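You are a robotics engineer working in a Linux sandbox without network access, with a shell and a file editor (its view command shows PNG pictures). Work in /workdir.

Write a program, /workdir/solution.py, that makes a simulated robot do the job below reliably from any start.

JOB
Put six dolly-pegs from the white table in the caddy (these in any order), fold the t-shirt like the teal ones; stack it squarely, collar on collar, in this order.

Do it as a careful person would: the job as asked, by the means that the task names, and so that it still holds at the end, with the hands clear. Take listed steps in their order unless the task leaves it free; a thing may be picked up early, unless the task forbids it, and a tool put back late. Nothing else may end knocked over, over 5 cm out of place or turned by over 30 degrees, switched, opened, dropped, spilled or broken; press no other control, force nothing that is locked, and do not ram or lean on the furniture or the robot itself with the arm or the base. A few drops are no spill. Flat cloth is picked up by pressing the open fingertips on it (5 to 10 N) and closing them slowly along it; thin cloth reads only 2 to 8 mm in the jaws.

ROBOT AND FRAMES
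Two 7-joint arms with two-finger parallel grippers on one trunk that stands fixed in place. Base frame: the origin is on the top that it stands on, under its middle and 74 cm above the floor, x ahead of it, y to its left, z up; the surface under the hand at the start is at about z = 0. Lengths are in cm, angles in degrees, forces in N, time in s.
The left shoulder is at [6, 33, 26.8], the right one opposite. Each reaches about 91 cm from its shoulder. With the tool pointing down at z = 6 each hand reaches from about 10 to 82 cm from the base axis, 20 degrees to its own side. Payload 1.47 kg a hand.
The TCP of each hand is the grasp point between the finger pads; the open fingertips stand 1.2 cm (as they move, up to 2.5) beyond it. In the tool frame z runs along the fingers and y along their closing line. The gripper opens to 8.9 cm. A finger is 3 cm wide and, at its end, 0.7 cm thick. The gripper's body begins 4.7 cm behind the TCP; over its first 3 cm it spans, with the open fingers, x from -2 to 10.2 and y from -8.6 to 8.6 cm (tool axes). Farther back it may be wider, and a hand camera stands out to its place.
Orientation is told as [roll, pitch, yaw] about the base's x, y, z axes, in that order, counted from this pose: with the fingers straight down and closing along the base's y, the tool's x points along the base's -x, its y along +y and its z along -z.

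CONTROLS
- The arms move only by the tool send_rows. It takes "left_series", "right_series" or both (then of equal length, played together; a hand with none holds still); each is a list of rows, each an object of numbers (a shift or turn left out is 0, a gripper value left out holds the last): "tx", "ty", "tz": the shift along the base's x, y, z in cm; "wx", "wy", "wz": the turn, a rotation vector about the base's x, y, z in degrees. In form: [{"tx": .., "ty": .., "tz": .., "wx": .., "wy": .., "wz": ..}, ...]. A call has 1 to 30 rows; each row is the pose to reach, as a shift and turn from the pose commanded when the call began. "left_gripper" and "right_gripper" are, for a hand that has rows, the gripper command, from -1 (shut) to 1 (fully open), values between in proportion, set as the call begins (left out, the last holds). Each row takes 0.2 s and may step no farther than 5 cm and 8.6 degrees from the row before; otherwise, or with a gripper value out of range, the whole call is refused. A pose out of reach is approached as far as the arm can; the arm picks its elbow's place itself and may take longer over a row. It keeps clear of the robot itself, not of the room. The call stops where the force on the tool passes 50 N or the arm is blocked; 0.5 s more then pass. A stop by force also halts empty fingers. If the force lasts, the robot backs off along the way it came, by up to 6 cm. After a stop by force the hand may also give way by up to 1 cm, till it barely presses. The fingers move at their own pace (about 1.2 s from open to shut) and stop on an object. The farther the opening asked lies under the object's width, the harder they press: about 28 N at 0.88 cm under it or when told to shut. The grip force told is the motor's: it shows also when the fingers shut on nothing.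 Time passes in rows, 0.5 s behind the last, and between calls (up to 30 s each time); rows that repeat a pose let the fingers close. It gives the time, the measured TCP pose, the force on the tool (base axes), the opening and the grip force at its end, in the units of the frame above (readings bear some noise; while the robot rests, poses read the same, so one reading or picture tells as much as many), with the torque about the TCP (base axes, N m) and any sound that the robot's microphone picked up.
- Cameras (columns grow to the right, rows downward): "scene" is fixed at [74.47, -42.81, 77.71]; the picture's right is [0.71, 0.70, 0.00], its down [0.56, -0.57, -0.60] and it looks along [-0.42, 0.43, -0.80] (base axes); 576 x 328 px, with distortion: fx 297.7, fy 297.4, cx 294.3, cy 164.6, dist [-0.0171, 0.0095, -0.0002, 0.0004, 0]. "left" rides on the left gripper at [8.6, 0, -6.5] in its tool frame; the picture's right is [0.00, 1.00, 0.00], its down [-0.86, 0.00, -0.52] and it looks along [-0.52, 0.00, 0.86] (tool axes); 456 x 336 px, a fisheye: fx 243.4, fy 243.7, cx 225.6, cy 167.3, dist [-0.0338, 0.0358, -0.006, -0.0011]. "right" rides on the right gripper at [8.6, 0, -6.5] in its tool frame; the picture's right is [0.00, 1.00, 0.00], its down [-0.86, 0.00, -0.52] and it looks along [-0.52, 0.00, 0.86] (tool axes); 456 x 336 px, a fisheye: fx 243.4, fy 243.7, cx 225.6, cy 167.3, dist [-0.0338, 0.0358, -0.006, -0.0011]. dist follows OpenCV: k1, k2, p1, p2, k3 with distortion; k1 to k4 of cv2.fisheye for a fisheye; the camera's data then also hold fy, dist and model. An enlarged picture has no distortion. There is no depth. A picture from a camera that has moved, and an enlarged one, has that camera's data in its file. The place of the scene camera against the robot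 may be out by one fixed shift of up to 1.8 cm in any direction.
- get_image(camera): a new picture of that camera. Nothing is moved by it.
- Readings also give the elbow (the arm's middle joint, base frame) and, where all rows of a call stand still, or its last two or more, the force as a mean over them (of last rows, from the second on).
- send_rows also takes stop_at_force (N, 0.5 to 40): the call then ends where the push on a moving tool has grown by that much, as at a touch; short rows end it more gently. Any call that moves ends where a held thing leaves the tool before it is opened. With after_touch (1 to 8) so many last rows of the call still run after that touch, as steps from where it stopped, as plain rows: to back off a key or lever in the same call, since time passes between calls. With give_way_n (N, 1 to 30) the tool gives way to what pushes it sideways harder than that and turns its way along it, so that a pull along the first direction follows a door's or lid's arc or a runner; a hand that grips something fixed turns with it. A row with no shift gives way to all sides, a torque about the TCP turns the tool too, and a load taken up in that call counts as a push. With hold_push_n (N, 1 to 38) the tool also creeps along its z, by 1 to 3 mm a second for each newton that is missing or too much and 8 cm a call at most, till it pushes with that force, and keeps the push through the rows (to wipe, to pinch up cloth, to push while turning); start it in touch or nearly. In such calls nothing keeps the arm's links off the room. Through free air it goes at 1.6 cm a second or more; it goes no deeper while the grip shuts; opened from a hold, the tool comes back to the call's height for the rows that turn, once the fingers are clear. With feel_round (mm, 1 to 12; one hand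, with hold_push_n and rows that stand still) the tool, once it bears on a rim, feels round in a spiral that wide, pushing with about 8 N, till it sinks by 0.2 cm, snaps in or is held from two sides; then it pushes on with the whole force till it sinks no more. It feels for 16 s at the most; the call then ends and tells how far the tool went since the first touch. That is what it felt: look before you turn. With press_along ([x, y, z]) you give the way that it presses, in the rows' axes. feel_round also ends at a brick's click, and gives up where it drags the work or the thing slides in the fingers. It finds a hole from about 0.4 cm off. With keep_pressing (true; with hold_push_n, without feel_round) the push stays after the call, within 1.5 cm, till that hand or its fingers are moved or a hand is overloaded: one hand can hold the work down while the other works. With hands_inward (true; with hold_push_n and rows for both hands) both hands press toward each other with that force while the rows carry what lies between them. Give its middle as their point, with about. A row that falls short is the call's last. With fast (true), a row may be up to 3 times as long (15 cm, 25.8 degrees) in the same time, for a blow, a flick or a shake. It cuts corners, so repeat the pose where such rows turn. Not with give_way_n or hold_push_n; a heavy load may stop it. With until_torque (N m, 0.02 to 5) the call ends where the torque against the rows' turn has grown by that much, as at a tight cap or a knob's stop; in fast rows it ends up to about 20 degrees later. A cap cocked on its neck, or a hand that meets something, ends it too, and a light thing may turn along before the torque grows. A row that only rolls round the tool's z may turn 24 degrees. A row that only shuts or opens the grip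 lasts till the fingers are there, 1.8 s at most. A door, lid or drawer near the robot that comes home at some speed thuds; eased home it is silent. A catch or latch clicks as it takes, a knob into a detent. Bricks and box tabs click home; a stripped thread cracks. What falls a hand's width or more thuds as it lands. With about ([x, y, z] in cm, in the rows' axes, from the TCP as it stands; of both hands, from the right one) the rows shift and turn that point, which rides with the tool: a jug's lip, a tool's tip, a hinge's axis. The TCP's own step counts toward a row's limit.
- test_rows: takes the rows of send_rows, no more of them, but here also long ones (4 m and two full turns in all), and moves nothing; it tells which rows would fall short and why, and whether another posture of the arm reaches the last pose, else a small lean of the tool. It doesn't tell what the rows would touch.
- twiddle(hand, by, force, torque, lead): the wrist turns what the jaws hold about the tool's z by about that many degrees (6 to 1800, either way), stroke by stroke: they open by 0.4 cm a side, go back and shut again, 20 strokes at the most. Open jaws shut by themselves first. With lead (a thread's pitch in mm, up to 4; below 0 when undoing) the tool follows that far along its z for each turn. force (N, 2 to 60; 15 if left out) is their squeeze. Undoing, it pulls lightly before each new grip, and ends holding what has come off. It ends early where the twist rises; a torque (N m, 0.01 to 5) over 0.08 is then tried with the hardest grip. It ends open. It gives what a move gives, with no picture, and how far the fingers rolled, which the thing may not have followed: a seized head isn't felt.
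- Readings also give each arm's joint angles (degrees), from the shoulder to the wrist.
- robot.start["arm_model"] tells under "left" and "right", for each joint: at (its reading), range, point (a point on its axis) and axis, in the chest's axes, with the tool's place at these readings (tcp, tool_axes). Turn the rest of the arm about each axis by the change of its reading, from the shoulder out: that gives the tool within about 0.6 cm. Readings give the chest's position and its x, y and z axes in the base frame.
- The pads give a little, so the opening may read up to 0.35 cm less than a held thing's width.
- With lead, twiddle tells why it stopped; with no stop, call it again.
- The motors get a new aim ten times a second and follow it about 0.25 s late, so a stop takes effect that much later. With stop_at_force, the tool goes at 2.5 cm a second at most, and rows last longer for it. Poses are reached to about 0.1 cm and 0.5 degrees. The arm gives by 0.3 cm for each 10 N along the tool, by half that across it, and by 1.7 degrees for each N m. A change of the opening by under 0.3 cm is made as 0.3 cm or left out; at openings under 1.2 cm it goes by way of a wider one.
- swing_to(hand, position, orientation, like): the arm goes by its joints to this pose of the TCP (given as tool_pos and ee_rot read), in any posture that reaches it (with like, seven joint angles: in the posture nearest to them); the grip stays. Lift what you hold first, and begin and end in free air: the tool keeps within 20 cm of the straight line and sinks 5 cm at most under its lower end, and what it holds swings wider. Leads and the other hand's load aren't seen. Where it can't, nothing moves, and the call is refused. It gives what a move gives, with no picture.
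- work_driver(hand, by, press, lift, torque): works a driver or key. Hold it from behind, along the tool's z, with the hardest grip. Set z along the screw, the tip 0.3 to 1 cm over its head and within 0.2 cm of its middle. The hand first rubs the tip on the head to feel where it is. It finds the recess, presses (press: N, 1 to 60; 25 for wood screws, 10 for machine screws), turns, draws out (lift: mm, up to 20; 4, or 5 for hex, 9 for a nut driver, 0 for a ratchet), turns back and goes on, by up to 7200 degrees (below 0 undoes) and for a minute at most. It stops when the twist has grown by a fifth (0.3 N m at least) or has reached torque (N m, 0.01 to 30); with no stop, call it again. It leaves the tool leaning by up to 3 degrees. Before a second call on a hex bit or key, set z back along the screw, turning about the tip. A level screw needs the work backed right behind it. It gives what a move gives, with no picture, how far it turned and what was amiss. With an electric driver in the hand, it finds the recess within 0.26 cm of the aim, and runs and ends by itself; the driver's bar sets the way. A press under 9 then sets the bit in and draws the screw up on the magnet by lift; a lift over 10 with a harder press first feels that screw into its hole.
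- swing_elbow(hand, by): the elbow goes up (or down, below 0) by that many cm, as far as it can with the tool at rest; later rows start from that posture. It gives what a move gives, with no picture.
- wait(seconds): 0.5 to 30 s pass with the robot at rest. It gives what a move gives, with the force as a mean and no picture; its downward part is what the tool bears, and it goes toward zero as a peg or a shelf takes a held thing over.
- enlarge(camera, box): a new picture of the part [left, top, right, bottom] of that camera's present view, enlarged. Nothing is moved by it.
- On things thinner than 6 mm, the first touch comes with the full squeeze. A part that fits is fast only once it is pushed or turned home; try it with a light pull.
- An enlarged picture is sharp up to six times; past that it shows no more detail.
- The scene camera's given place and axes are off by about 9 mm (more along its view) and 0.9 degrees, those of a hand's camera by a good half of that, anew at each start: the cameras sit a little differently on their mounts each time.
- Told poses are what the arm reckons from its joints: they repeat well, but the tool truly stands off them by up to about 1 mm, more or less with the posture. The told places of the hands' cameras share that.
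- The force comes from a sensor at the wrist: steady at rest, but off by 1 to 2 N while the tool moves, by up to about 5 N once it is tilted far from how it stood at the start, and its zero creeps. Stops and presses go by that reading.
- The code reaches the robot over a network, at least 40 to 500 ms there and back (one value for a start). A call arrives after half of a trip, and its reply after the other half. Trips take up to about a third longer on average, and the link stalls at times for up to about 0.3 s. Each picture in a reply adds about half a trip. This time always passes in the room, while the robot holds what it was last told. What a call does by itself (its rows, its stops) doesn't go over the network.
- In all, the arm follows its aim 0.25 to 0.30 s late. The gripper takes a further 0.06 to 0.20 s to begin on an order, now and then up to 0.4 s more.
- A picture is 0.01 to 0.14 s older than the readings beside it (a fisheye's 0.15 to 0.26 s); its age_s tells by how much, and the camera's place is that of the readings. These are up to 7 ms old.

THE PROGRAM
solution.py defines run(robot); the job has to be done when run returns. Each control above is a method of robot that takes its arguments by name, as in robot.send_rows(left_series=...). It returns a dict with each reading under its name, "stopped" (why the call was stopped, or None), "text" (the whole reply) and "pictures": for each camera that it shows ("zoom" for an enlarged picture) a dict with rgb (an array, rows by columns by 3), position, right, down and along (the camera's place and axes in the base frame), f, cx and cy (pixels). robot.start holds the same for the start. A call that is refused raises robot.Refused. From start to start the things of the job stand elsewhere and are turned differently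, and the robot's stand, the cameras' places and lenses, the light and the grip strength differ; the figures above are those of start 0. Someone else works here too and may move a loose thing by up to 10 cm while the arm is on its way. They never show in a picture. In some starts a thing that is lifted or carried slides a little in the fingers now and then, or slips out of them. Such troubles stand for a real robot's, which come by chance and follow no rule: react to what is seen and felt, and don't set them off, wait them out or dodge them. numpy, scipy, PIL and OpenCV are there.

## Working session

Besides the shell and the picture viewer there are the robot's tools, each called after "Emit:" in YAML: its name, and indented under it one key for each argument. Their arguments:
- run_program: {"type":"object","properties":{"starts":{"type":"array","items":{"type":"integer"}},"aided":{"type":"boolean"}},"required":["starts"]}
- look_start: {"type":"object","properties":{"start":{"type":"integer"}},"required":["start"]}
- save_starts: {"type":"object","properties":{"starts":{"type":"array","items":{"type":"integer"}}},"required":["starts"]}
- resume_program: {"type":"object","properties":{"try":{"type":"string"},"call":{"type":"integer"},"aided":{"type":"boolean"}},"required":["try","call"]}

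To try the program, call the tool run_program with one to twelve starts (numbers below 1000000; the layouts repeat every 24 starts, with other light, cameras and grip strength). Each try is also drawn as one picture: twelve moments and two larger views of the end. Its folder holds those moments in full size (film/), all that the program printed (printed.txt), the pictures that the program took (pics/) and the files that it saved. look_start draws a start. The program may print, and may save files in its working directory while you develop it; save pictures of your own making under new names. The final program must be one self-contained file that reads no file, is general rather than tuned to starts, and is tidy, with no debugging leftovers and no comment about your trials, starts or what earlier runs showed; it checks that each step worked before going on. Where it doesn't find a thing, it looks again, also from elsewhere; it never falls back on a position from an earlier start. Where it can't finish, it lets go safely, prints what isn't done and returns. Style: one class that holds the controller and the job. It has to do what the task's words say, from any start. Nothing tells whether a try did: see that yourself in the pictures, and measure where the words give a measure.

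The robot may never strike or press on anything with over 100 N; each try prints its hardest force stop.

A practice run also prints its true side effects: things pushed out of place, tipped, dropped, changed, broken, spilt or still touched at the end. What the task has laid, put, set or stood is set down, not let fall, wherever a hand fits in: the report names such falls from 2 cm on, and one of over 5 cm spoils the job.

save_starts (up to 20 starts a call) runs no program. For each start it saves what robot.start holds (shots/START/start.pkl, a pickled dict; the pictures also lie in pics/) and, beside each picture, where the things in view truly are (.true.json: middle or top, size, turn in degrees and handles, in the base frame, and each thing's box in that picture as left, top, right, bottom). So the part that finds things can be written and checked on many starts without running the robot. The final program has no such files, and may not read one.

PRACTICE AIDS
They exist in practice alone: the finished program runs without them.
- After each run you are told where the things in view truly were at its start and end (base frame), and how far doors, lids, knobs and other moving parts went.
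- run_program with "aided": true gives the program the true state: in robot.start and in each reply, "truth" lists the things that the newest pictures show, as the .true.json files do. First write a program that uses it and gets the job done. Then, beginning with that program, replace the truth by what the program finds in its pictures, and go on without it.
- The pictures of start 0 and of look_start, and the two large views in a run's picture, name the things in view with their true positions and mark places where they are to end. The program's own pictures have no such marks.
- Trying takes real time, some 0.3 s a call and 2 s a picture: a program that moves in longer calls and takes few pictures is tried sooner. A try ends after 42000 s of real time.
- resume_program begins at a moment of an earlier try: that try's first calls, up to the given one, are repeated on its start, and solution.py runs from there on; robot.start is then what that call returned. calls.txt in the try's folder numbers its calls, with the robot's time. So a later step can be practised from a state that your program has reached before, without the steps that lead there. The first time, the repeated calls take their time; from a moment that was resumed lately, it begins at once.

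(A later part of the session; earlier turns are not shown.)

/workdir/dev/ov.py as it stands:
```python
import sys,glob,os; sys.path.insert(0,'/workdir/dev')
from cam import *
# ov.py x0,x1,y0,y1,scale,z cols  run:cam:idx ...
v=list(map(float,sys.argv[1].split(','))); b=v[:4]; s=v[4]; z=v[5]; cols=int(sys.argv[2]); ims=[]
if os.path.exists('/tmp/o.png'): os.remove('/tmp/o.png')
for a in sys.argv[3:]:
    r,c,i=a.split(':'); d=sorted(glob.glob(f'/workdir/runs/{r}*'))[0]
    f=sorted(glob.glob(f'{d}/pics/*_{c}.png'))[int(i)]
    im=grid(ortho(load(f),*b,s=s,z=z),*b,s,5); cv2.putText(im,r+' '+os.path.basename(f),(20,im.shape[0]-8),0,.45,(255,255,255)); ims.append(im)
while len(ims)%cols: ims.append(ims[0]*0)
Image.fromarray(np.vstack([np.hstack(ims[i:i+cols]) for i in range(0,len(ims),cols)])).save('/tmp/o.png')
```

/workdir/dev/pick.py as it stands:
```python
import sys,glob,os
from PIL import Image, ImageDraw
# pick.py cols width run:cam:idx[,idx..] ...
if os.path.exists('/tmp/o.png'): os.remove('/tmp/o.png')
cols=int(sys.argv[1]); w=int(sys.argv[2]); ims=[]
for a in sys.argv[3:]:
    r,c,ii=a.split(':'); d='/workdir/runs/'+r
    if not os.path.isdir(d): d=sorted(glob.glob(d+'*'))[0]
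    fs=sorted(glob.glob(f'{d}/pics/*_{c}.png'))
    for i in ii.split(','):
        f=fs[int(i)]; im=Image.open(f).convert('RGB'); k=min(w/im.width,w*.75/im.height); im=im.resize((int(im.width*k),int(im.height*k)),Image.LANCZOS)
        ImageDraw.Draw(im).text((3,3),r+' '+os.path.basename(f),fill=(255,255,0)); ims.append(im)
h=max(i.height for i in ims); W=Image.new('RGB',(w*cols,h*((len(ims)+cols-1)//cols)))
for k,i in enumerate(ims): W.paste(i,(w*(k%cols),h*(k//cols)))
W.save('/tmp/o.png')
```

Emit:
run_program:
  starts: [10,15,6,5,20,16,0,11,4,7,22,9]
  aided: true

```text
start 10: the program ran to its end; ended at 67 s after 31 calls; force stops 0; side effects: none; picture: runs/009_start10/film.png
truly, at the start (base frame, cm): dolly-peg middle [40.8, -10.0, 0.8], turned -34.0 degrees; caddy top [17.8, -8.4, 0.4], turned -75.0 degrees; dolly-peg middle [59.5, -23.7, 0.8], turned 148.0 degrees; dolly-peg middle [53.3, -4.9, 0.8], turned -108.0 degrees; dolly-peg middle [32.3, -21.9, 0.8], turned -50.0 degrees; dolly-peg middle [52.8, -14.9, 0.8], turned 158.0 degrees; dolly-peg middle [44.9, -26.9, 0.8], turned -92.0 degrees; small orange t-shirt middle [40.4, 25.0, 0.2], its own corners (two of the hem, then the upper outer ends) [[63.7, 8.6, 0.2], [63.3, 41.9, 0.2], [28.6, 50.1, 0.3], [29.3, -0.4, 0.3]], the middle of its top edge [20.1, 24.7, 0.2], 100% lying open; caddy middle [17.8, -8.4, 2.5], turned -75.0 degrees
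truly, at the end (base frame, cm): dolly-peg middle [40.8, -10.0, 0.8], turned -34.0 degrees; caddy top [17.8, -8.4, 0.4], turned -75.0 degrees; dolly-peg middle [59.5, -23.7, 0.8], turned 148.0 degrees; dolly-peg middle [53.3, -4.9, 0.8], turned -108.0 degrees; dolly-peg middle [32.3, -21.9, 0.8], turned -50.0 degrees; dolly-peg middle [52.8, -14.9, 0.8], turned 158.0 degrees; dolly-peg middle [44.9, -26.9, 0.8], turned -92.0 degrees; small orange t-shirt middle [44.0, 21.5, 1.2], its own corners (two of the hem, then the upper outer ends) [[36.2, 14.5, 0.5], [36.4, 27.3, 0.9], [40.5, 24.0, 0.5], [39.2, 20.7, 0.5]], the middle of its top edge [32.1, 22.0, 0.2], 33% lying open; caddy middle [17.8, -8.4, 2.5], turned -75.0 degrees

start 15: the program ran to its end; ended at 64 s after 32 calls; force stops 0; side effects: none; picture: runs/009_start15/film.png
truly, at the start (base frame, cm): dolly-peg middle [60.3, -28.8, 0.8], turned -86.0 degrees; caddy top [32.2, -15.2, 0.4], turned 87.0 degrees; dolly-peg middle [54.8, -4.5, 0.8], turned -20.0 degrees; dolly-peg middle [20.7, -38.3, 0.8], turned 157.0 degrees; dolly-peg middle [46.1, -23.2, 0.8], turned 0.0 degrees; dolly-peg middle [53.1, -34.3, 0.8], turned 9.0 degrees; dolly-peg middle [34.8, -40.2, 0.8], turned 81.0 degrees; small orange t-shirt middle [45.4, 19.0, 0.2], its own corners (two of the hem, then the upper outer ends) [[68.5, 2.3, 0.2], [68.6, 35.6, 0.2], [33.9, 44.2, 0.3], [33.9, -6.2, 0.3]], the middle of its top edge [25.1, 19.0, 0.2], 100% lying open; caddy middle [32.2, -15.2, 2.5], turned 87.0 degrees
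truly, at the end (base frame, cm): dolly-peg middle [60.3, -28.8, 0.8], turned -86.0 degrees; caddy top [32.2, -15.2, 0.4], turned 87.0 degrees; dolly-peg middle [54.8, -4.5, 0.8], turned -20.0 degrees; dolly-peg middle [20.7, -38.3, 0.8], turned 157.0 degrees; dolly-peg middle [46.1, -23.2, 0.8], turned 0.0 degrees; dolly-peg middle [53.1, -34.3, 0.8], turned 9.0 degrees; dolly-peg middle [34.8, -40.2, 0.8], turned 81.0 degrees; small orange t-shirt middle [48.9, 15.2, 1.3], its own corners (two of the hem, then the upper outer ends) [[41.1, 10.4, 1.3], [41.2, 20.3, 1.2], [43.5, 16.2, 0.5], [43.7, 16.2, 1.3]], the middle of its top edge [37.0, 15.1, 0.2], 30% lying open; caddy middle [32.2, -15.2, 2.5], turned 87.0 degrees

start 6: the program ran to its end; ended at 75 s after 32 calls; force stops 0; side effects: none; picture: runs/009_start6/film.png
truly, at the start (base frame, cm): dolly-peg middle [46.3, -32.3, 0.8], turned -93.0 degrees; caddy top [25.1, -29.2, 0.4], turned 94.0 degrees; dolly-peg middle [54.6, -13.1, 0.8], turned -83.0 degrees; dolly-peg middle [22.9, -14.5, 0.8], turned -42.0 degrees; dolly-peg middle [48.3, -23.2, 0.8], turned -134.0 degrees; dolly-peg middle [16.6, -6.0, 0.8], turned 41.0 degrees; dolly-peg middle [10.1, -18.5, 0.8], turned -45.0 degrees; small orange t-shirt middle [38.4, 24.0, 0.2], its own corners (two of the hem, then the upper outer ends) [[61.1, 6.8, 0.2], [62.0, 40.0, 0.2], [27.6, 49.5, 0.3], [26.3, -0.9, 0.3]], the middle of its top edge [18.1, 24.5, 0.2], 100% lying open; caddy middle [25.1, -29.2, 2.5], turned 94.0 degrees
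truly, at the end (base frame, cm): dolly-peg middle [46.3, -32.3, 0.8], turned -93.0 degrees; caddy top [25.1, -29.2, 0.4], turned 94.0 degrees; dolly-peg middle [54.6, -13.1, 0.8], turned -83.0 degrees; dolly-peg middle [22.9, -14.5, 0.8], turned -42.0 degrees; dolly-peg middle [48.3, -23.2, 0.8], turned -134.0 degrees; dolly-peg middle [16.6, -6.0, 0.8], turned 41.0 degrees; dolly-peg middle [10.1, -18.5, 0.8], turned -45.0 degrees; small orange t-shirt middle [41.7, 20.4, 1.4], its own corners (two of the hem, then the upper outer ends) [[35.2, 13.0, 1.2], [34.6, 24.7, 1.4], [36.3, 20.9, 0.7], [36.3, 20.6, 1.5]], the middle of its top edge [29.8, 21.1, 0.2], 31% lying open; caddy middle [25.1, -29.2, 2.5], turned 94.0 degrees

start 5: the program ran to its end; ended at 72 s after 31 calls; force stops 0; side effects: none; picture: runs/009_start5/film.png
truly, at the start (base frame, cm): dolly-peg middle [10.7, 1.3, 0.8], turned 99.0 degrees; caddy top [43.7, -31.2, 0.4], turned 162.0 degrees; dolly-peg middle [47.8, -8.4, 0.8], turned -87.0 degrees; dolly-peg middle [39.3, -15.9, 0.8], turned 91.0 degrees; dolly-peg middle [50.6, -13.9, 0.8], turned 123.0 degrees; dolly-peg middle [57.4, -23.5, 0.8], turned 168.0 degrees; dolly-peg middle [19.2, -23.8, 0.8], turned 147.0 degrees; small orange t-shirt middle [40.4, 24.0, 0.2], its own corners (two of the hem, then the upper outer ends) [[63.5, 7.3, 0.2], [63.6, 40.6, 0.2], [28.9, 49.2, 0.3], [28.9, -1.2, 0.3]], the middle of its top edge [20.1, 24.0, 0.2], 100% lying open; caddy middle [43.7, -31.2, 2.5], turned 162.0 degrees
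truly, at the end (base frame, cm): dolly-peg middle [10.7, 1.3, 0.8], turned 99.0 degrees; caddy top [43.7, -31.2, 0.4], turned 162.0 degrees; dolly-peg middle [47.8, -8.4, 0.8], turned -87.0 degrees; dolly-peg middle [39.3, -15.9, 0.8], turned 91.0 degrees; dolly-peg middle [50.6, -13.9, 0.8], turned 123.0 degrees; dolly-peg middle [57.4, -23.5, 0.8], turned 168.0 degrees; dolly-peg middle [19.2, -23.8, 0.8], turned 147.0 degrees; small orange t-shirt middle [43.9, 19.8, 1.1], its own corners (two of the hem, then the upper outer ends) [[37.4, 5.6, 0.2], [36.1, 28.7, 0.5], [39.5, 24.8, 0.5], [35.7, 12.5, 0.2]], the middle of its top edge [31.5, 21.3, 0.2], 38% lying open; caddy middle [43.7, -31.2, 2.5], turned 162.0 degrees

start 20: the program ran to its end; ended at 76 s after 33 calls; force stops 0; side effects: none; picture: runs/009_start20/film.png
truly, at the start (base frame, cm): dolly-peg middle [52.2, -31.2, 0.8], turned 91.0 degrees; caddy top [38.7, -16.1, 0.4], turned -179.0 degrees; dolly-peg middle [8.9, -11.1, 0.8], turned 172.0 degrees; dolly-peg middle [53.3, -23.1, 0.8], turned -115.0 degrees; dolly-peg middle [65.6, -23.0, 0.8], turned -111.0 degrees; dolly-peg middle [52.5, -36.3, 0.8], turned 114.0 degrees; dolly-peg middle [63.6, -6.8, 0.8], turned 24.0 degrees; small orange t-shirt middle [45.4, 19.0, 0.2], its own corners (two of the hem, then the upper outer ends) [[68.5, 2.3, 0.2], [68.6, 35.6, 0.2], [33.9, 44.2, 0.3], [33.9, -6.2, 0.3]], the middle of its top edge [25.1, 19.0, 0.2], 100% lying open; caddy middle [38.7, -16.1, 2.5], turned -179.0 degrees
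truly, at the end (base frame, cm): dolly-peg middle [52.2, -31.2, 0.8], turned 91.0 degrees; caddy top [38.7, -16.1, 0.4], turned -179.0 degrees; dolly-peg middle [8.9, -11.1, 0.8], turned 172.0 degrees; dolly-peg middle [53.3, -23.1, 0.8], turned -115.0 degrees; dolly-peg middle [65.6, -23.0, 0.8], turned -111.0 degrees; dolly-peg middle [52.5, -36.3, 0.8], turned 114.0 degrees; dolly-peg middle [63.6, -6.8, 0.8], turned 24.0 degrees; small orange t-shirt middle [49.1, 16.0, 1.2], its own corners (two of the hem, then the upper outer ends) [[40.9, 7.5, 1.0], [40.3, 20.9, 0.4], [43.9, 15.3, 0.5], [44.0, 14.9, 1.3]], the middle of its top edge [37.3, 16.4, 0.2], 32% lying open; caddy middle [38.7, -16.1, 2.5], turned -179.0 degrees

start 16: the program ran to its end; ended at 69 s after 32 calls; force stops 0; side effects: none; picture: runs/009_start16/film.png
truly, at the start (base frame, cm): dolly-peg middle [56.9, -24.2, 0.8], turned 99.0 degrees; caddy top [23.0, -33.0, 0.4], turned 109.0 degrees; dolly-peg middle [20.4, -16.8, 0.8], turned -105.0 degrees; dolly-peg middle [53.0, -35.4, 0.8], turned -29.0 degrees; dolly-peg middle [41.6, -23.9, 0.8], turned -161.0 degrees; dolly-peg middle [68.4, -10.6, 0.8], turned -127.0 degrees; dolly-peg middle [68.8, -27.3, 0.8], turned 36.0 degrees; small orange t-shirt middle [39.7, 18.6, 0.2], its own corners (two of the hem, then the upper outer ends) [[63.2, 2.5, 0.2], [62.5, 35.8, 0.2], [27.6, 43.5, 0.3], [28.8, -6.9, 0.3]], the middle of its top edge [19.4, 18.1, 0.2], 100% lying open; caddy middle [23.0, -33.0, 2.5], turned 109.0 degrees
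truly, at the end (base frame, cm): dolly-peg middle [56.9, -24.2, 0.8], turned 99.0 degrees; caddy top [23.0, -33.0, 0.4], turned 109.0 degrees; dolly-peg middle [20.4, -16.8, 0.8], turned -105.0 degrees; dolly-peg middle [53.0, -35.4, 0.8], turned -29.0 degrees; dolly-peg middle [41.6, -23.9, 0.8], turned -161.0 degrees; dolly-peg middle [68.4, -10.6, 0.8], turned -127.0 degrees; dolly-peg middle [68.8, -27.3, 0.8], turned 36.0 degrees; small orange t-shirt middle [43.3, 14.9, 1.3], its own corners (two of the hem, then the upper outer ends) [[35.6, 8.7, 0.8], [35.9, 20.6, 0.6], [37.2, 14.6, 0.6], [36.2, 15.3, 0.7]], the middle of its top edge [31.3, 15.6, 0.2], 32% lying open; caddy middle [23.0, -33.0, 2.5], turned 109.0 degrees

start 0: the program ran to its end; ended at 57 s after 30 calls; force stops 0; side effects: none; picture: runs/009_start0/film.png
truly, at the start (base frame, cm): dolly-peg middle [61.3, -26.0, 0.8], turned -85.0 degrees; caddy top [47.9, -12.6, 0.4], turned -35.0 degrees; dolly-peg middle [26.6, -22.9, 0.8], turned -155.0 degrees; dolly-peg middle [18.4, -21.4, 0.8], turned 49.0 degrees; dolly-peg middle [44.2, -29.1, 0.8], turned -132.0 degrees; dolly-peg middle [61.1, -18.4, 0.8], turned -173.0 degrees; dolly-peg middle [8.2, 7.7, 0.8], turned 14.0 degrees; small orange t-shirt middle [40.4, 24.0, 0.2], its own corners (two of the hem, then the upper outer ends) [[63.5, 7.3, 0.2], [63.6, 40.6, 0.2], [28.9, 49.2, 0.3], [28.9, -1.2, 0.3]], the middle of its top edge [20.1, 24.0, 0.2], 100% lying open; caddy middle [47.9, -12.6, 2.5], turned -35.0 degrees
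truly, at the end (base frame, cm): dolly-peg middle [61.3, -26.0, 0.8], turned -85.0 degrees; caddy top [47.9, -12.6, 0.4], turned -35.0 degrees; dolly-peg middle [26.6, -22.9, 0.8], turned -155.0 degrees; dolly-peg middle [18.4, -21.4, 0.8], turned 49.0 degrees; dolly-peg middle [44.2, -29.1, 0.8], turned -132.0 degrees; dolly-peg middle [61.1, -18.4, 0.8], turned -173.0 degrees; dolly-peg middle [8.2, 7.7, 0.8], turned 14.0 degrees; small orange t-shirt middle [44.9, 20.7, 1.4], its own corners (two of the hem, then the upper outer ends) [[38.3, 9.7, 0.8], [40.4, 31.5, 1.8], [37.6, 23.7, 0.1], [38.7, 12.3, 0.8]], the middle of its top edge [31.9, 21.4, 0.2], 37% lying open; caddy middle [47.9, -12.6, 2.5], turned -35.0 degrees

start 11: the program ran to its end; ended at 56 s after 30 calls; force stops 0; side effects: none; picture: runs/009_start11/film.png
truly, at the start (base frame, cm): dolly-peg middle [15.0, -19.3, 0.8], turned -9.0 degrees; caddy top [33.0, -22.1, 0.4], turned 93.0 degrees; dolly-peg middle [42.8, -10.3, 0.8], turned 83.0 degrees; dolly-peg middle [55.2, -7.6, 0.8], turned -45.0 degrees; dolly-peg middle [57.7, -24.8, 0.8], turned -136.0 degrees; dolly-peg middle [47.6, -22.6, 0.8], turned 42.0 degrees; dolly-peg middle [29.5, -38.5, 0.8], turned 15.0 degrees; small orange t-shirt middle [45.4, 19.0, 0.2], its own corners (two of the hem, then the upper outer ends) [[68.5, 2.3, 0.2], [68.5, 35.6, 0.2], [33.9, 44.2, 0.3], [33.9, -6.2, 0.3]], the middle of its top edge [25.1, 19.0, 0.2], 100% lying open; caddy middle [33.0, -22.1, 2.5], turned 93.0 degrees
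truly, at the end (base frame, cm): dolly-peg middle [15.0, -19.3, 0.8], turned -9.0 degrees; caddy top [33.0, -22.1, 0.4], turned 93.0 degrees; dolly-peg middle [42.8, -10.3, 0.8], turned 83.0 degrees; dolly-peg middle [55.2, -7.6, 0.8], turned -45.0 degrees; dolly-peg middle [57.7, -24.8, 0.8], turned -136.0 degrees; dolly-peg middle [47.6, -22.6, 0.8], turned 42.0 degrees; dolly-peg middle [29.5, -38.5, 0.8], turned 15.0 degrees; small orange t-shirt middle [49.9, 16.5, 1.3], its own corners (two of the hem, then the upper outer ends) [[45.2, 3.4, 1.0], [44.3, 22.0, 1.3], [41.3, 21.5, 0.1], [43.4, 11.8, 0.1]], the middle of its top edge [36.7, 17.0, 0.2], 36% lying open; caddy middle [33.0, -22.1, 2.5], turned 93.0 degrees

start 4: the program ran to its end; ended at 61 s after 30 calls; force stops 0; side effects: none; picture: runs/009_start4/film.png
truly, at the start (base frame, cm): dolly-peg middle [52.6, -33.0, 0.8], turned 123.0 degrees; caddy top [12.6, -12.8, 0.4], turned 169.0 degrees; dolly-peg middle [38.9, -29.3, 0.8], turned -18.0 degrees; dolly-peg middle [25.6, -20.9, 0.8], turned -9.0 degrees; dolly-peg middle [61.1, -11.1, 0.8], turned 41.0 degrees; dolly-peg middle [61.6, -35.4, 0.8], turned 165.0 degrees; dolly-peg middle [68.7, -22.1, 0.8], turned 17.0 degrees; small orange t-shirt middle [47.2, 19.4, 0.2], its own corners (two of the hem, then the upper outer ends) [[70.6, 3.1, 0.2], [70.0, 36.4, 0.2], [35.3, 44.4, 0.3], [36.2, -6.0, 0.3]], the middle of its top edge [26.9, 19.0, 0.2], 100% lying open; caddy middle [12.6, -12.8, 2.5], turned 169.0 degrees
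truly, at the end (base frame, cm): dolly-peg middle [52.6, -33.0, 0.8], turned 123.0 degrees; caddy top [12.6, -12.8, 0.4], turned 169.0 degrees; dolly-peg middle [38.9, -29.3, 0.8], turned -18.0 degrees; dolly-peg middle [25.6, -20.9, 0.8], turned -9.0 degrees; dolly-peg middle [61.1, -11.1, 0.8], turned 41.0 degrees; dolly-peg middle [61.6, -35.4, 0.8], turned 165.0 degrees; dolly-peg middle [68.7, -22.1, 0.8], turned 17.0 degrees; small orange t-shirt middle [50.7, 16.5, 1.3], its own corners (two of the hem, then the upper outer ends) [[43.2, 4.7, 0.3], [44.8, 25.7, 0.4], [42.9, 19.7, 0.1], [43.4, 9.5, 0.4]], the middle of its top edge [38.4, 16.6, 0.2], 35% lying open; caddy middle [12.6, -12.8, 2.5], turned 169.0 degrees

start 7: the program ran to its end; ended at 59 s after 30 calls; force stops 0; side effects: none; picture: runs/009_start7/film.png
truly, at the start (base frame, cm): dolly-peg middle [52.8, -26.7, 0.8], turned 98.0 degrees; caddy top [14.7, -16.0, 0.4], turned 62.0 degrees; dolly-peg middle [63.3, -31.2, 0.8], turned 105.0 degrees; dolly-peg middle [29.1, -9.2, 0.8], turned -52.0 degrees; dolly-peg middle [46.3, -17.8, 0.8], turned 76.0 degrees; dolly-peg middle [67.2, -6.2, 0.8], turned -166.0 degrees; dolly-peg middle [59.7, -11.7, 0.8], turned -161.0 degrees; small orange t-shirt middle [45.5, 22.8, 0.2], its own corners (two of the hem, then the upper outer ends) [[68.3, 5.6, 0.2], [69.0, 38.9, 0.2], [34.6, 48.3, 0.3], [33.4, -2.2, 0.3]], the middle of its top edge [25.2, 23.3, 0.2], 100% lying open; caddy middle [14.7, -16.0, 2.5], turned 62.0 degrees
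truly, at the end (base frame, cm): dolly-peg middle [52.8, -26.7, 0.8], turned 98.0 degrees; caddy top [14.7, -16.0, 0.4], turned 62.0 degrees; dolly-peg middle [63.3, -31.2, 0.8], turned 105.0 degrees; dolly-peg middle [29.1, -9.2, 0.8], turned -52.0 degrees; dolly-peg middle [46.3, -17.8, 0.8], turned 76.0 degrees; dolly-peg middle [67.2, -6.2, 0.8], turned -166.0 degrees; dolly-peg middle [59.7, -11.7, 0.8], turned -161.0 degrees; small orange t-shirt middle [50.1, 19.8, 1.3], its own corners (two of the hem, then the upper outer ends) [[44.2, 13.7, 0.2], [44.3, 26.8, 0.6], [40.9, 24.1, 0.1], [43.5, 20.5, 0.1]], the middle of its top edge [37.5, 18.9, 0.2], 34% lying open; caddy middle [14.7, -16.0, 2.5], turned 62.0 degrees

start 22: the program ran to its end; ended at 57 s after 30 calls; force stops 0; side effects: none; picture: runs/009_start22/film.png
truly, at the start (base frame, cm): dolly-peg middle [61.6, -20.7, 0.8], turned 16.0 degrees; caddy top [10.9, -16.5, 0.4], turned 69.0 degrees; dolly-peg middle [61.7, -3.6, 0.8], turned 131.0 degrees; dolly-peg middle [47.0, -25.8, 0.8], turned 92.0 degrees; dolly-peg middle [49.7, -31.1, 0.8], turned -77.0 degrees; dolly-peg middle [35.7, -24.0, 0.8], turned 72.0 degrees; dolly-peg middle [63.0, -35.9, 0.8], turned 4.0 degrees; small orange t-shirt middle [39.8, 20.6, 0.2], its own corners (two of the hem, then the upper outer ends) [[63.4, 4.5, 0.2], [62.5, 37.8, 0.2], [27.7, 45.5, 0.3], [29.0, -4.9, 0.3]], the middle of its top edge [19.5, 20.0, 0.2], 100% lying open
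truly, at the end (base frame, cm): dolly-peg middle [61.6, -20.7, 0.8], turned 16.0 degrees; caddy top [10.9, -16.5, 0.4], turned 69.0 degrees; dolly-peg middle [61.7, -3.6, 0.8], turned 131.0 degrees; dolly-peg middle [47.0, -25.8, 0.8], turned 92.0 degrees; dolly-peg middle [49.7, -31.1, 0.8], turned -77.0 degrees; dolly-peg middle [35.7, -24.0, 0.8], turned 72.0 degrees; dolly-peg middle [63.0, -35.9, 0.8], turned 4.0 degrees; small orange t-shirt middle [43.9, 17.2, 1.4], its own corners (two of the hem, then the upper outer ends) [[37.1, 4.6, 0.9], [37.6, 23.7, 0.3], [37.7, 24.4, 0.8], [36.9, 11.5, 0.1]], the middle of its top edge [31.2, 17.1, 0.2], 35% lying open; caddy middle [10.9, -16.5, 2.5], turned 69.0 degrees

start 9: the program ran to its end; ended at 68 s after 30 calls; force stops 0; side effects: none; picture: runs/009_start9/film.png
truly, at the start (base frame, cm): dolly-peg middle [45.1, -24.7, 0.8], turned 153.0 degrees; caddy top [20.0, -21.4, 0.4], turned -16.0 degrees; dolly-peg middle [33.7, -35.4, 0.8], turned -171.0 degrees; dolly-peg middle [70.9, 8.0, 0.8], turned 11.0 degrees; dolly-peg middle [64.2, -26.4, 0.8], turned 5.0 degrees; dolly-peg middle [66.7, -8.2, 0.8], turned -107.0 degrees; dolly-peg middle [44.3, -39.2, 0.8], turned -127.0 degrees; small orange t-shirt middle [39.1, 19.3, 0.2], its own corners (two of the hem, then the upper outer ends) [[61.4, 1.6, 0.2], [63.0, 34.8, 0.2], [28.9, 45.1, 0.3], [26.4, -5.3, 0.3]], the middle of its top edge [18.8, 20.3, 0.2], 100% lying open; caddy middle [20.0, -21.4, 2.5], turned -16.0 degrees
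truly, at the end (base frame, cm): dolly-peg middle [45.1, -24.7, 0.8], turned 153.0 degrees; caddy top [20.0, -21.4, 0.4], turned -16.0 degrees; dolly-peg middle [33.7, -35.4, 0.8], turned -171.0 degrees; dolly-peg middle [70.9, 8.0, 0.8], turned 11.0 degrees; dolly-peg middle [64.2, -26.4, 0.8], turned 5.0 degrees; dolly-peg middle [66.7, -8.2, 0.8], turned -107.0 degrees; dolly-peg middle [44.3, -39.2, 0.8], turned -127.0 degrees; small orange t-shirt middle [42.9, 15.8, 1.4], its own corners (two of the hem, then the upper outer ends) [[35.7, 7.8, 0.3], [35.0, 20.8, 0.4], [34.0, 18.8, 0.1], [40.3, 17.3, 0.5]], the middle of its top edge [30.5, 15.7, 0.2], 32% lying open; caddy middle [20.0, -21.4, 2.5], turned -16.0 degrees
```

```bash
cd /workdir; for s in 10 15 6 5 20 16 0 11 4 7 22 9; do echo == $s; grep -E "shut|hang|   T" runs/009_start$s/log.txt | tail -4 | sed -E 's/\[[-0-9., ]+\] \[[-0-9., ]+\]//g' | cut -c1-260; done; python3 dev/pick.py 4 440 $(for s in 10 15 6 5 20 16 0 11 4 7 22 9; do echo 009_start$s:zoom:-2; done)
```

```text
== 10
[ 674] shut t=48.3 None | l  F[0.1, 0.1, 12.5] w0.71 g18.7 | r  F[0.3, 1.1, 10.9] w0.68 g24.1
[ 810] hang t=52.4 None | l  F[0.8, -0.4, -0.3] w0.68 g17.6 | r  F[-0.1, 0.8, -0.3] w0.65 g22.6
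   T {'centre': [30.4, 21.5, 13.2], 'top_z': 24.1, 'own_corners': [[33.0, 15.3, 3.0], [32.8, 26.3, 3.3], [32.0, 24.2, 7.5], [32.5, 21.2, 6.8]], 'lies_open': 0.12, 'neck': [28.2, 22.7, 1.9]}
   T {'centre': [44.0, 21.5, 1.2], 'top_z': 3.6, 'own_corners': [[36.2, 14.5, 0.5], [36.4, 27.3, 0.9], [40.5, 24.0, 0.5], [39.2, 20.7, 0.5]], 'lies_open': 0.33, 'neck': [32.1, 22.0, 0.2]}
== 15
[ 796] shut t=47.3 None | l  F[1.3, 0.3, 5.4] w0.68 g21.2 | r  F[-0.5, -0.5, 7.7] w0.75 g22.8
[ 906] hang t=51.5 None | l  F[0.2, -0.5, -0.5] w0.68 g20.9 | r  F[-0.4, 0.0, -0.3] w0.71 g21.7
   T {'centre': [35.7, 15.3, 13.2], 'top_z': 24.2, 'own_corners': [[38.6, 10.4, 3.4], [37.7, 19.8, 3.4], [37.6, 16.0, 6.8], [36.1, 16.1, 7.6]], 'lies_open': 0.1, 'neck': [35.1, 15.9, 1.6]}
   T {'centre': [48.9, 15.2, 1.3], 'top_z': 3.6, 'own_corners': [[41.1, 10.4, 1.3], [41.2, 20.3, 1.2], [43.5, 16.2, 0.5], [43.7, 16.2, 1.3]], 'lies_open': 0.3, 'neck': [37.0, 15.1, 0.2]}
== 6
[ 832] shut t=51.8 None | l  F[1.3, 0.5, 15.3] w0.7 g22.1 | r  F[-1.1, -0.3, 18.3] w0.7 g19.6
[ 953] hang t=56.9 None | l  F[0.4, -1.3, -0.4] w0.67 g21.0 | r  F[-0.4, 1.9, 0.0] w0.67 g18.4
   T {'centre': [27.5, 20.4, 12.5], 'top_z': 23.7, 'own_corners': [[28.3, 13.9, 2.4], [29.0, 24.7, 3.0], [28.2, 20.7, 6.3], [26.7, 20.3, 6.7]], 'lies_open': 0.1, 'neck': [24.6, 21.5, 1.2]}
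   T {'centre': [41.7, 20.4, 1.4], 'top_z': 3.7, 'own_corners': [[35.2, 13.0, 1.2], [34.6, 24.7, 1.4], [36.3, 20.9, 0.7], [36.3, 20.6, 1.5]], 'lies_open': 0.31, 'neck': [29.8, 21.1, 0.2]}
== 5
[ 585] shut t=50.3 None | l  F[-0.1, -0.1, 15.6] w0.41 g24.7 | r  F[-1.7, -1.9, 19.1] w0.51 g6.0
[ 746] hang t=55.5 None | l  F[0.2, -0.1, -0.3] w0.37 g25.0 | r  F[0.1, 0.7, -0.2] w0.44 g4.4
   T {'centre': [30.0, 20.1, 12.4], 'top_z': 24.2, 'own_corners': [[33.2, 7.8, 2.3], [30.2, 28.2, 3.2], [32.4, 24.9, 6.4], [31.5, 12.8, 3.1]], 'lies_open': 0.13, 'neck': [28.7, 21.9, 1.1]}
   T {'centre': [43.9, 19.8, 1.1], 'top_z': 3.9, 'own_corners': [[37.4, 5.6, 0.2], [36.1, 28.7, 0.5], [39.5, 24.8, 0.5], [35.7, 12.5, 0.2]], 'lies_open': 0.38, 'neck': [31.5, 21.3, 0.2]}
== 20
[ 698] shut t=55.5 None | l  F[-0.5, -0.9, 4.0] w0.61 g22.0 | r  F[-0.4, -0.4, 3.7] w0.52 g19.9
[ 848] hang t=60.2 None | l  F[-0.4, -0.3, -0.4] w0.55 g21.0 | r  F[0.0, 0.5, -0.8] w0.49 g18.2
   T {'centre': [35.6, 15.9, 13.8], 'top_z': 24.5, 'own_corners': [[36.5, 7.7, 3.3], [36.9, 20.3, 3.5], [37.4, 15.8, 7.2], [36.2, 16.0, 9.2]], 'lies_open': 0.11, 'neck': [34.1, 16.1, 2.5]}
   T {'centre': [49.1, 16.0, 1.2], 'top_z': 3.4, 'own_corners': [[40.9, 7.5, 1.0], [40.3, 20.9, 0.4], [43.9, 15.3, 0.5], [44.0, 14.9, 1.3]], 'lies_open': 0.32, 'neck': [37.3, 16.4, 0.2]}
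== 16
[ 766] shut t=49.5 None | l  F[-0.7, 0.1, 8.3] w0.73 g8.0 | r  F[0.2, 0.2, 7.6] w0.68 g15.3
[ 889] hang t=54.1 None | l  F[0.1, -0.6, -0.4] w0.73 g7.3 | r  F[0.4, 1.3, -0.2] w0.68 g14.4
   T {'centre': [29.5, 14.9, 13.5], 'top_z': 24.7, 'own_corners': [[30.4, 9.5, 3.7], [31.3, 20.7, 3.8], [30.0, 14.4, 7.5], [28.9, 15.3, 7.2]], 'lies_open': 0.11, 'neck': [26.9, 15.5, 1.9]}
   T {'centre': [43.3, 14.9, 1.3], 'top_z': 3.6, 'own_corners': [[35.6, 8.7, 0.8], [35.9, 20.6, 0.6], [37.2, 14.6, 0.6], [36.2, 15.3, 0.7]], 'lies_open': 0.32, 'neck': [31.3, 15.6, 0.2]}
== 0
[ 621] shut t=39.0 None | l  F[4.2, -4.1, 6.2] w0.59 g27.8 | r  F[-2.6, 2.6, 6.6] w0.37 g28.4
[ 747] hang t=43.4 None | l  F[0.4, 0.4, -0.6] w0.55 g27.1 | r  F[-0.1, 0.2, -0.5] w0.37 g27.9
   T {'centre': [30.0, 20.8, 15.1], 'top_z': 24.7, 'own_corners': [[33.0, 10.7, 4.8], [34.5, 29.3, 3.7], [27.0, 24.2, 7.8], [31.2, 12.6, 7.4]], 'lies_open': 0.21, 'neck': [24.8, 21.5, 5.7]}
   T {'centre': [44.9, 20.7, 1.4], 'top_z': 4.9, 'own_corners': [[38.3, 9.7, 0.8], [40.4, 31.5, 1.8], [37.6, 23.7, 0.1], [38.7, 12.3, 0.8]], 'lies_open': 0.37, 'neck': [31.9, 21.4, 0.2]}
== 11
[ 650] shut t=40.7 None | l  F[5.8, -6.8, 5.4] w0.38 g25.0 | r  F[-5.8, 5.9, 8.0] w0.59 g20.3
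[ 776] hang t=44.6 None | l  F[-0.1, -2.6, 0.0] w0.35 g25.0 | r  F[-0.1, 2.7, 0.2] w0.59 g19.5
   T {'centre': [34.9, 15.9, 15.5], 'top_z': 25.2, 'own_corners': [[39.0, 5.5, 4.8], [38.5, 21.9, 4.6], [34.0, 21.6, 5.7], [34.8, 10.2, 9.0]], 'lies_open': 0.21, 'neck': [30.3, 15.5, 5.9]}
   T {'centre': [49.9, 16.5, 1.3], 'top_z': 4.5, 'own_corners': [[45.2, 3.4, 1.0], [44.3, 22.0, 1.3], [41.3, 21.5, 0.1], [43.4, 11.8, 0.1]], 'lies_open': 0.36, 'neck': [36.7, 17.0, 0.2]}
== 4
[ 540] shut t=40.9 None | l  F[3.3, -3.6, 7.7] w0.4 g27.8 | r  F[-1.6, 2.1, 6.7] w0.36 g28.1
[ 665] hang t=45.6 None | l  F[-1.0, 0.3, 0.0] w0.36 g27.9 | r  F[-0.2, 0.3, -0.1] w0.36 g27.8
   T {'centre': [36.9, 16.2, 14.3], 'top_z': 24.0, 'own_corners': [[39.2, 6.0, 3.6], [39.2, 24.6, 2.8], [36.0, 20.1, 5.7], [36.7, 10.1, 6.6]], 'lies_open': 0.19, 'neck': [32.9, 16.0, 4.9]}
   T {'centre': [50.7, 16.5, 1.3], 'top_z': 4.1, 'own_corners': [[43.2, 4.7, 0.3], [44.8, 25.7, 0.4], [42.9, 19.7, 0.1], [43.4, 9.5, 0.4]], 'lies_open': 0.35, 'neck': [38.4, 16.6, 0.2]}
== 7
[ 510] shut t=42.5 None | l  F[6.8, -9.4, 9.9] w0.41 g27.6 | r  F[-6.1, 8.2, 9.6] w0.65 g21.2
[ 663] hang t=46.4 None | l  F[0.2, -2.1, -0.5] w0.35 g27.9 | r  F[0.0, 2.2, -0.2] w0.59 g18.9
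   T {'centre': [35.2, 19.2, 15.2], 'top_z': 24.8, 'own_corners': [[40.3, 13.0, 5.1], [38.6, 25.2, 3.9], [34.6, 24.2, 5.4], [33.4, 19.0, 9.9]], 'lies_open': 0.18, 'neck': [31.0, 17.0, 5.9]}
   T {'centre': [50.1, 19.8, 1.3], 'top_z': 4.6, 'own_corners': [[44.2, 13.7, 0.2], [44.3, 26.8, 0.6], [40.9, 24.1, 0.1], [43.5, 20.5, 0.1]], 'lies_open': 0.34, 'neck': [37.5, 18.9, 0.2]}
== 22
[ 633] shut t=41.1 None | l  F[4.3, -4.4, 12.2] w0.36 g27.9 | r  F[-4.0, 3.4, 11.5] w0.4 g27.5
[ 752] hang t=45.2 None | l  F[0.3, -1.8, -0.3] w0.32 g28.6 | r  F[-0.1, 2.2, -0.6] w0.36 g27.3
   T {'centre': [29.5, 17.0, 14.3], 'top_z': 23.9, 'own_corners': [[32.4, 6.1, 4.0], [31.6, 23.7, 2.9], [29.9, 24.8, 5.7], [29.1, 12.0, 7.1]], 'lies_open': 0.19, 'neck': [25.7, 16.4, 4.7]}
   T {'centre': [43.9, 17.2, 1.4], 'top_z': 4.4, 'own_corners': [[37.1, 4.6, 0.9], [37.6, 23.7, 0.3], [37.7, 24.4, 0.8], [36.9, 11.5, 0.1]], 'lies_open': 0.35, 'neck': [31.2, 17.1, 0.2]}
== 9
[ 602] shut t=47.6 None | l  F[6.2, -8.3, 11.5] w0.39 g28.0 | r  F[-4.6, 7.3, 11.2] w0.39 g27.4
[ 732] hang t=51.9 stopped in row 11 (left hand): the arm was blocked (forearm on something outside); the commanded pose is now the measured one | l  F[1.7, -1.6, 0.0] w0.37 g27.9 | r  F[-0.9, 1.3, 1.3] w0.39 g28.0
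   T {'centre': [39.2, 17.2, 11.4], 'top_z': 20.7, 'own_corners': [[46.7, 12.6, 0.4], [38.0, 21.4, 0.2], [36.5, 18.9, 3.2], [38.1, 18.2, 7.8]], 'lies_open': 0.18, 'neck': [35.4, 13.1, 2.0]}
   T {'centre': [42.9, 15.8, 1.4], 'top_z': 4.0, 'own_corners': [[35.7, 7.8, 0.3], [35.0, 20.8, 0.4], [34.0, 18.8, 0.1], [40.3, 17.3, 0.5]], 'lies_open': 0.32, 'neck': [30.5, 15.7, 0.2]}
```

View /tmp/o.png

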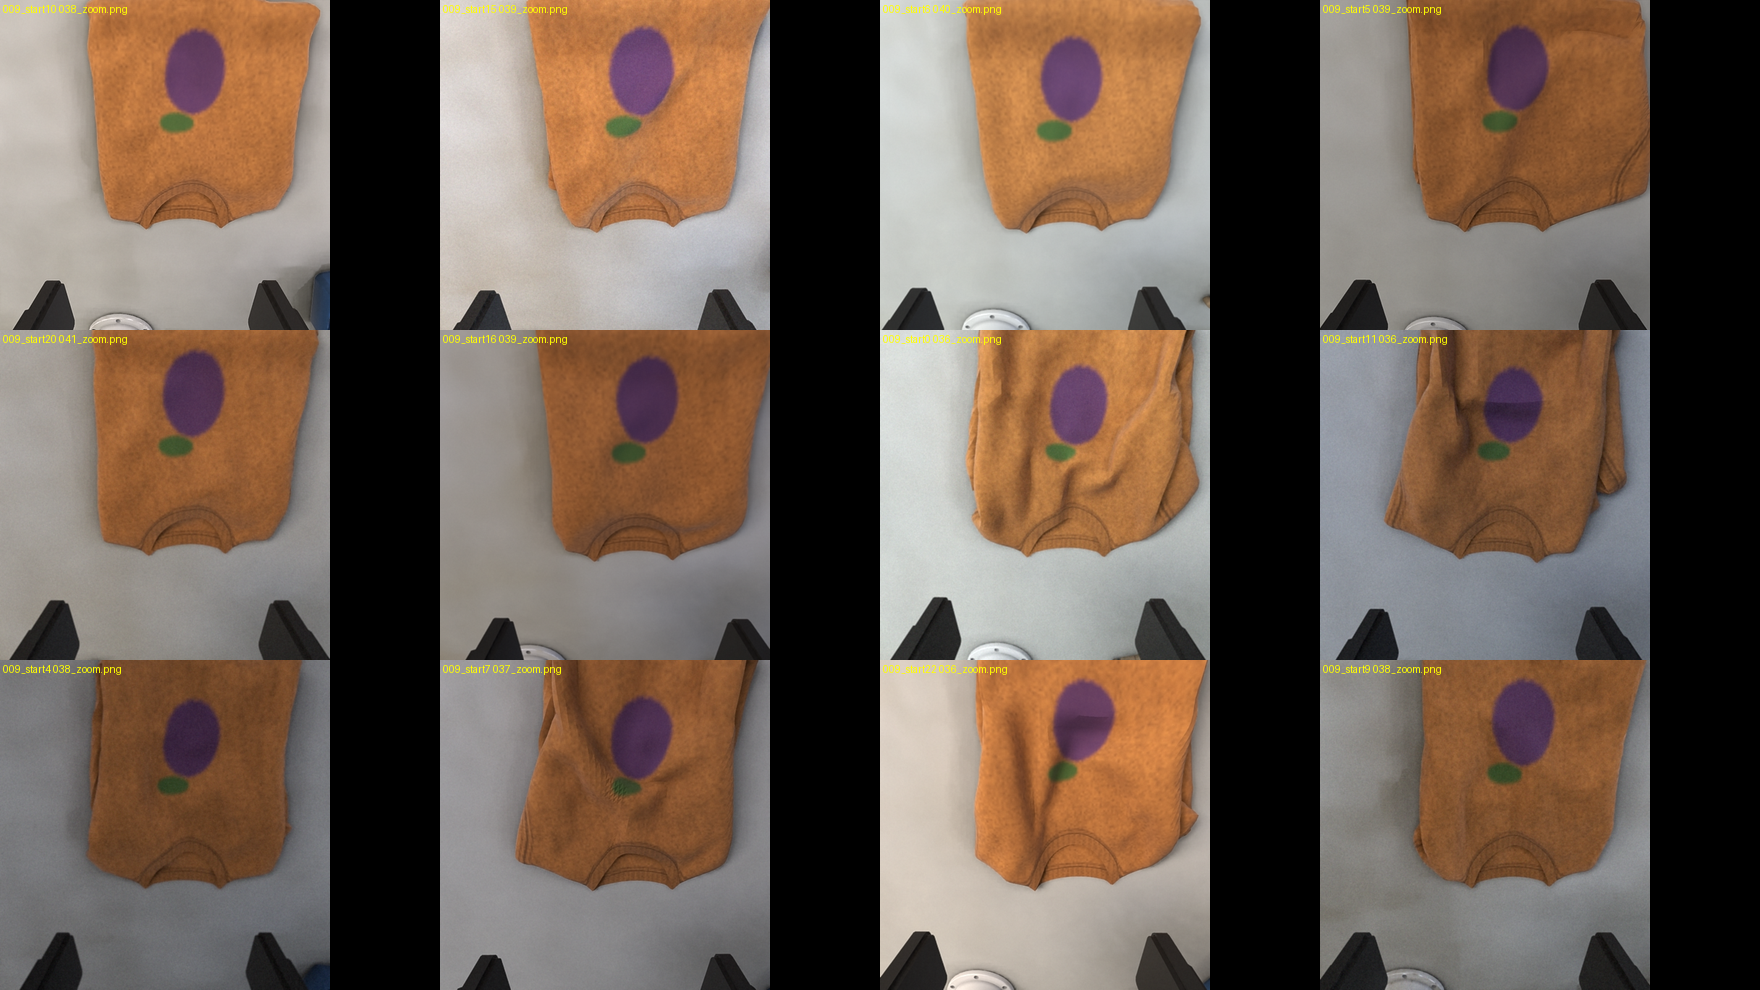

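```bash
cd /workdir; python3 dev/pick.py 3 600 $(for s in 10 15 6 20 16 9; do echo 009_start$s:zoom:-3; done); cp /tmp/o.png /tmp/o1.png; python3 dev/ov.py 25,68,0,38,12,2.5 3 009_start10:left:-1 009_start15:left:-1 009_start6:left:-1 009_start20:left:-1 009_start16:left:-1 009_start9:left:-1; ls runs/009_start10/pics
```

```text
000_left.json
000_left.png
000_right.json
000_right.png
000_scene.json
000_scene.png
002_left.json
002_left.png
017_left.json
017_left.png
025_left.json
025_left.png
026_right.json
026_right.png
028_zoom.json
028_zoom.png
029_left.json
029_left.png
030_right.json
030_right.png
037_zoom.json
037_zoom.png
038_zoom.json
038_zoom.png
040_zoom.json
040_zoom.png
```

View /tmp/o1.png

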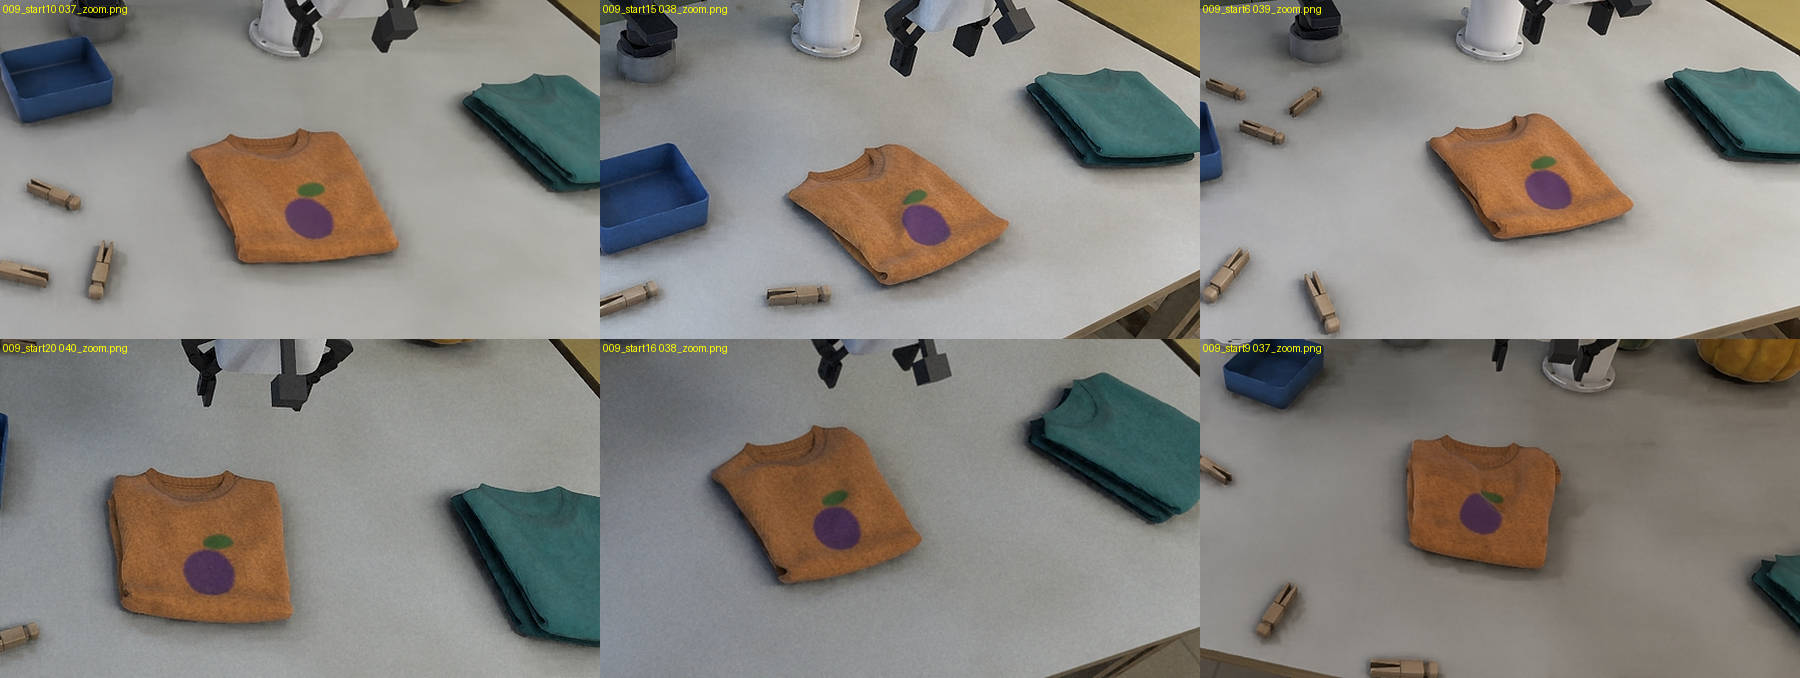

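```bash
cd /workdir; python3 dev/ov.py 25,68,0,38,13,2.0 3 009_start10:zoom:-3 009_start15:zoom:-3 009_start6:zoom:-3 009_start10:zoom:-2 009_start15:zoom:-2 009_start6:zoom:-2; cp /tmp/o.png /tmp/o1.png; python3 dev/pick.py 3 600 009_start10:zoom:0 009_start15:zoom:0 009_start16:zoom:0 009_start10:left:-2,-1 009_start10:right:-1; cat runs/009_start10/log.txt | cut -c1-330
```

```text
swing [-37.   2.   0. 106.  -0.  72. -37.] [-31.3, 2.5, -6.3, 105.6, 0.5, 72.0, -37.8]
{'name': 'folded teal t-shirt', 'centre': [35.4, 64.8, 3.1], 'size': [18.9, 22.9, 2.1], 'yaw': 100.0, 'tilt': 0, 'foot_top_z': [2.1, 4.2]}
swing [ 58.  -7.   0. 130.  -0.  58.  57.] [60.8, -7.2, -2.9, 129.6, -0.3, 57.7, 57.3]
[  29] press t=14.3 None | l [61.8, 15.11, 2.74] [-0.2, 0.2, -179.3] F[-2.4, 0.9, 8.1] w2.99 g0.9 | r [23.44, 14.87, 2.68] [0.0, 0.0, -179.2] F[-1.0, -1.3, 7.6] w3.04 g0.3
[ 167] shut t=20.2 None | l [61.83, 15.15, 2.81] [-0.1, 0.1, -179.3] F[-0.7, 1.0, 7.3] w0.65 g3.5 | r [23.52, 14.95, 2.67] [-0.1, 0.2, -179.4] F[0.3, -0.6, 8.1] w0.36 g28.0
[ 245] hang t=23.4 None | l [59.93, 32.35, 38.54] [0.0, -0.2, -139.9] F[-0.9, -0.5, -0.1] w0.32 g28.4 | r [30.47, 7.1, 38.59] [0.3, -0.2, -139.9] F[0.7, 1.0, -0.1] w0.36 g28.1
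[ 458] lay t=28.0 None | l [62.44, 29.36, 3.48] [0.1, 0.2, -139.9] F[-0.5, -0.3, 0.9] w0.32 g27.8 | r [32.76, 4.64, 3.51] [-0.2, 0.1, -140.0] F[0.4, 0.7, 0.3] w0.36 g27.6
[ 515] up t=34.1 None | l [44.97, 20.09, 29.94] [-0.2, -0.4, 130.1] F[0.4, 0.0, -0.1] w3.04 g0.2 | r [39.91, -25.01, 29.97] [0.0, 0.1, 130.0] F[-0.1, 0.3, 0.0] w2.96 g0.1
{'name': 'small orange t-shirt', 'centre': [40.6, 22.2, 0.7], 'corners': [[64.2, 29.7, 1.0], [52.5, 44.1, 0.2], [19.8, 17.0, 1.1], [32.2, 2.9, 1.2]], 'top_z': 2.1, 'own_corners': [[60.7, 33.7, 0.2], [56.1, 39.4, 0.1], [34.7, 14.1, 0.1], [29.7, 17.6, 0.8]], 'lies_open': 0.57, 'neck': [25.0, 9.7, 0.2]}
swing [ -2. -36.   0. 158.  -0.  58. 128.] [-3.6, -35.9, 1.8, 157.7, 1.1, 58.2, 127.6]
[ 551] above t=44.3 None | l [37.03, 29.99, 3.49] [0.1, 0.1, -49.9] F[0.0, -0.5, -0.3] w4.05 g0.1 | r [46.95, 18.11, 3.4] [0.0, 0.0, 130.0] F[-0.4, 0.1, 0.2] w3.96 g0.0
[ 599] press t=46.0 None | l [37.27, 29.97, 2.76] [0.1, -0.4, -49.9] F[-2.7, 0.6, 14.6] w4.0 g1.7 | r [47.1, 18.3, 2.79] [-0.3, 0.0, 130.0] F[-1.5, -1.1, 9.1] w4.0 g0.8
[ 674] shut t=48.3 None | l [37.44, 29.96, 2.87] [0.4, -0.7, -50.1] F[0.1, 0.1, 12.5] w0.71 g18.7 | r [47.24, 18.47, 2.87] [-0.8, -0.3, 130.0] F[0.3, 1.1, 10.9] w0.68 g24.1
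[ 810] hang t=52.4 None | l [29.89, 29.85, 25.21] [-0.7, 0.7, -89.8] F[0.8, -0.4, -0.3] w0.68 g17.6 | r [29.98, 13.72, 24.79] [0.8, 0.3, 90.1] F[-0.1, 0.8, -0.3] w0.65 g22.6
   T {'centre': [30.4, 21.5, 13.2], 'top_z': 24.1, 'own_corners': [[33.0, 15.3, 3.0], [32.8, 26.3, 3.3], [32.0, 24.2, 7.5], [32.5, 21.2, 6.8]], 'lies_open': 0.12, 'neck': [28.2, 22.7, 1.9]}
[ 907] lay t=56.8 None | l [52.34, 29.89, 4.31] [0.1, 0.0, -90.1] F[-0.4, -0.5, 0.5] w0.68 g18.4 | r [52.34, 14.14, 4.23] [0.0, -0.2, 90.0] F[0.0, 0.3, 1.3] w0.65 g22.3
[ 952] up t=62.6 None | l [41.8, 27.03, 29.97] [0.1, 0.0, -90.1] F[-0.3, 0.3, 0.1] w2.96 g0.1 | r [40.07, -24.98, 30.1] [0.0, -0.2, 90.0] F[-0.2, 0.3, 0.1] w3.04 g0.0
   T {'centre': [44.0, 21.5, 1.2], 'top_z': 3.6, 'own_corners': [[36.2, 14.5, 0.5], [36.4, 27.3, 0.9], [40.5, 24.0, 0.5], [39.2, 20.7, 0.5]], 'lies_open': 0.33, 'neck': [32.1, 22.0, 0.2]}
```

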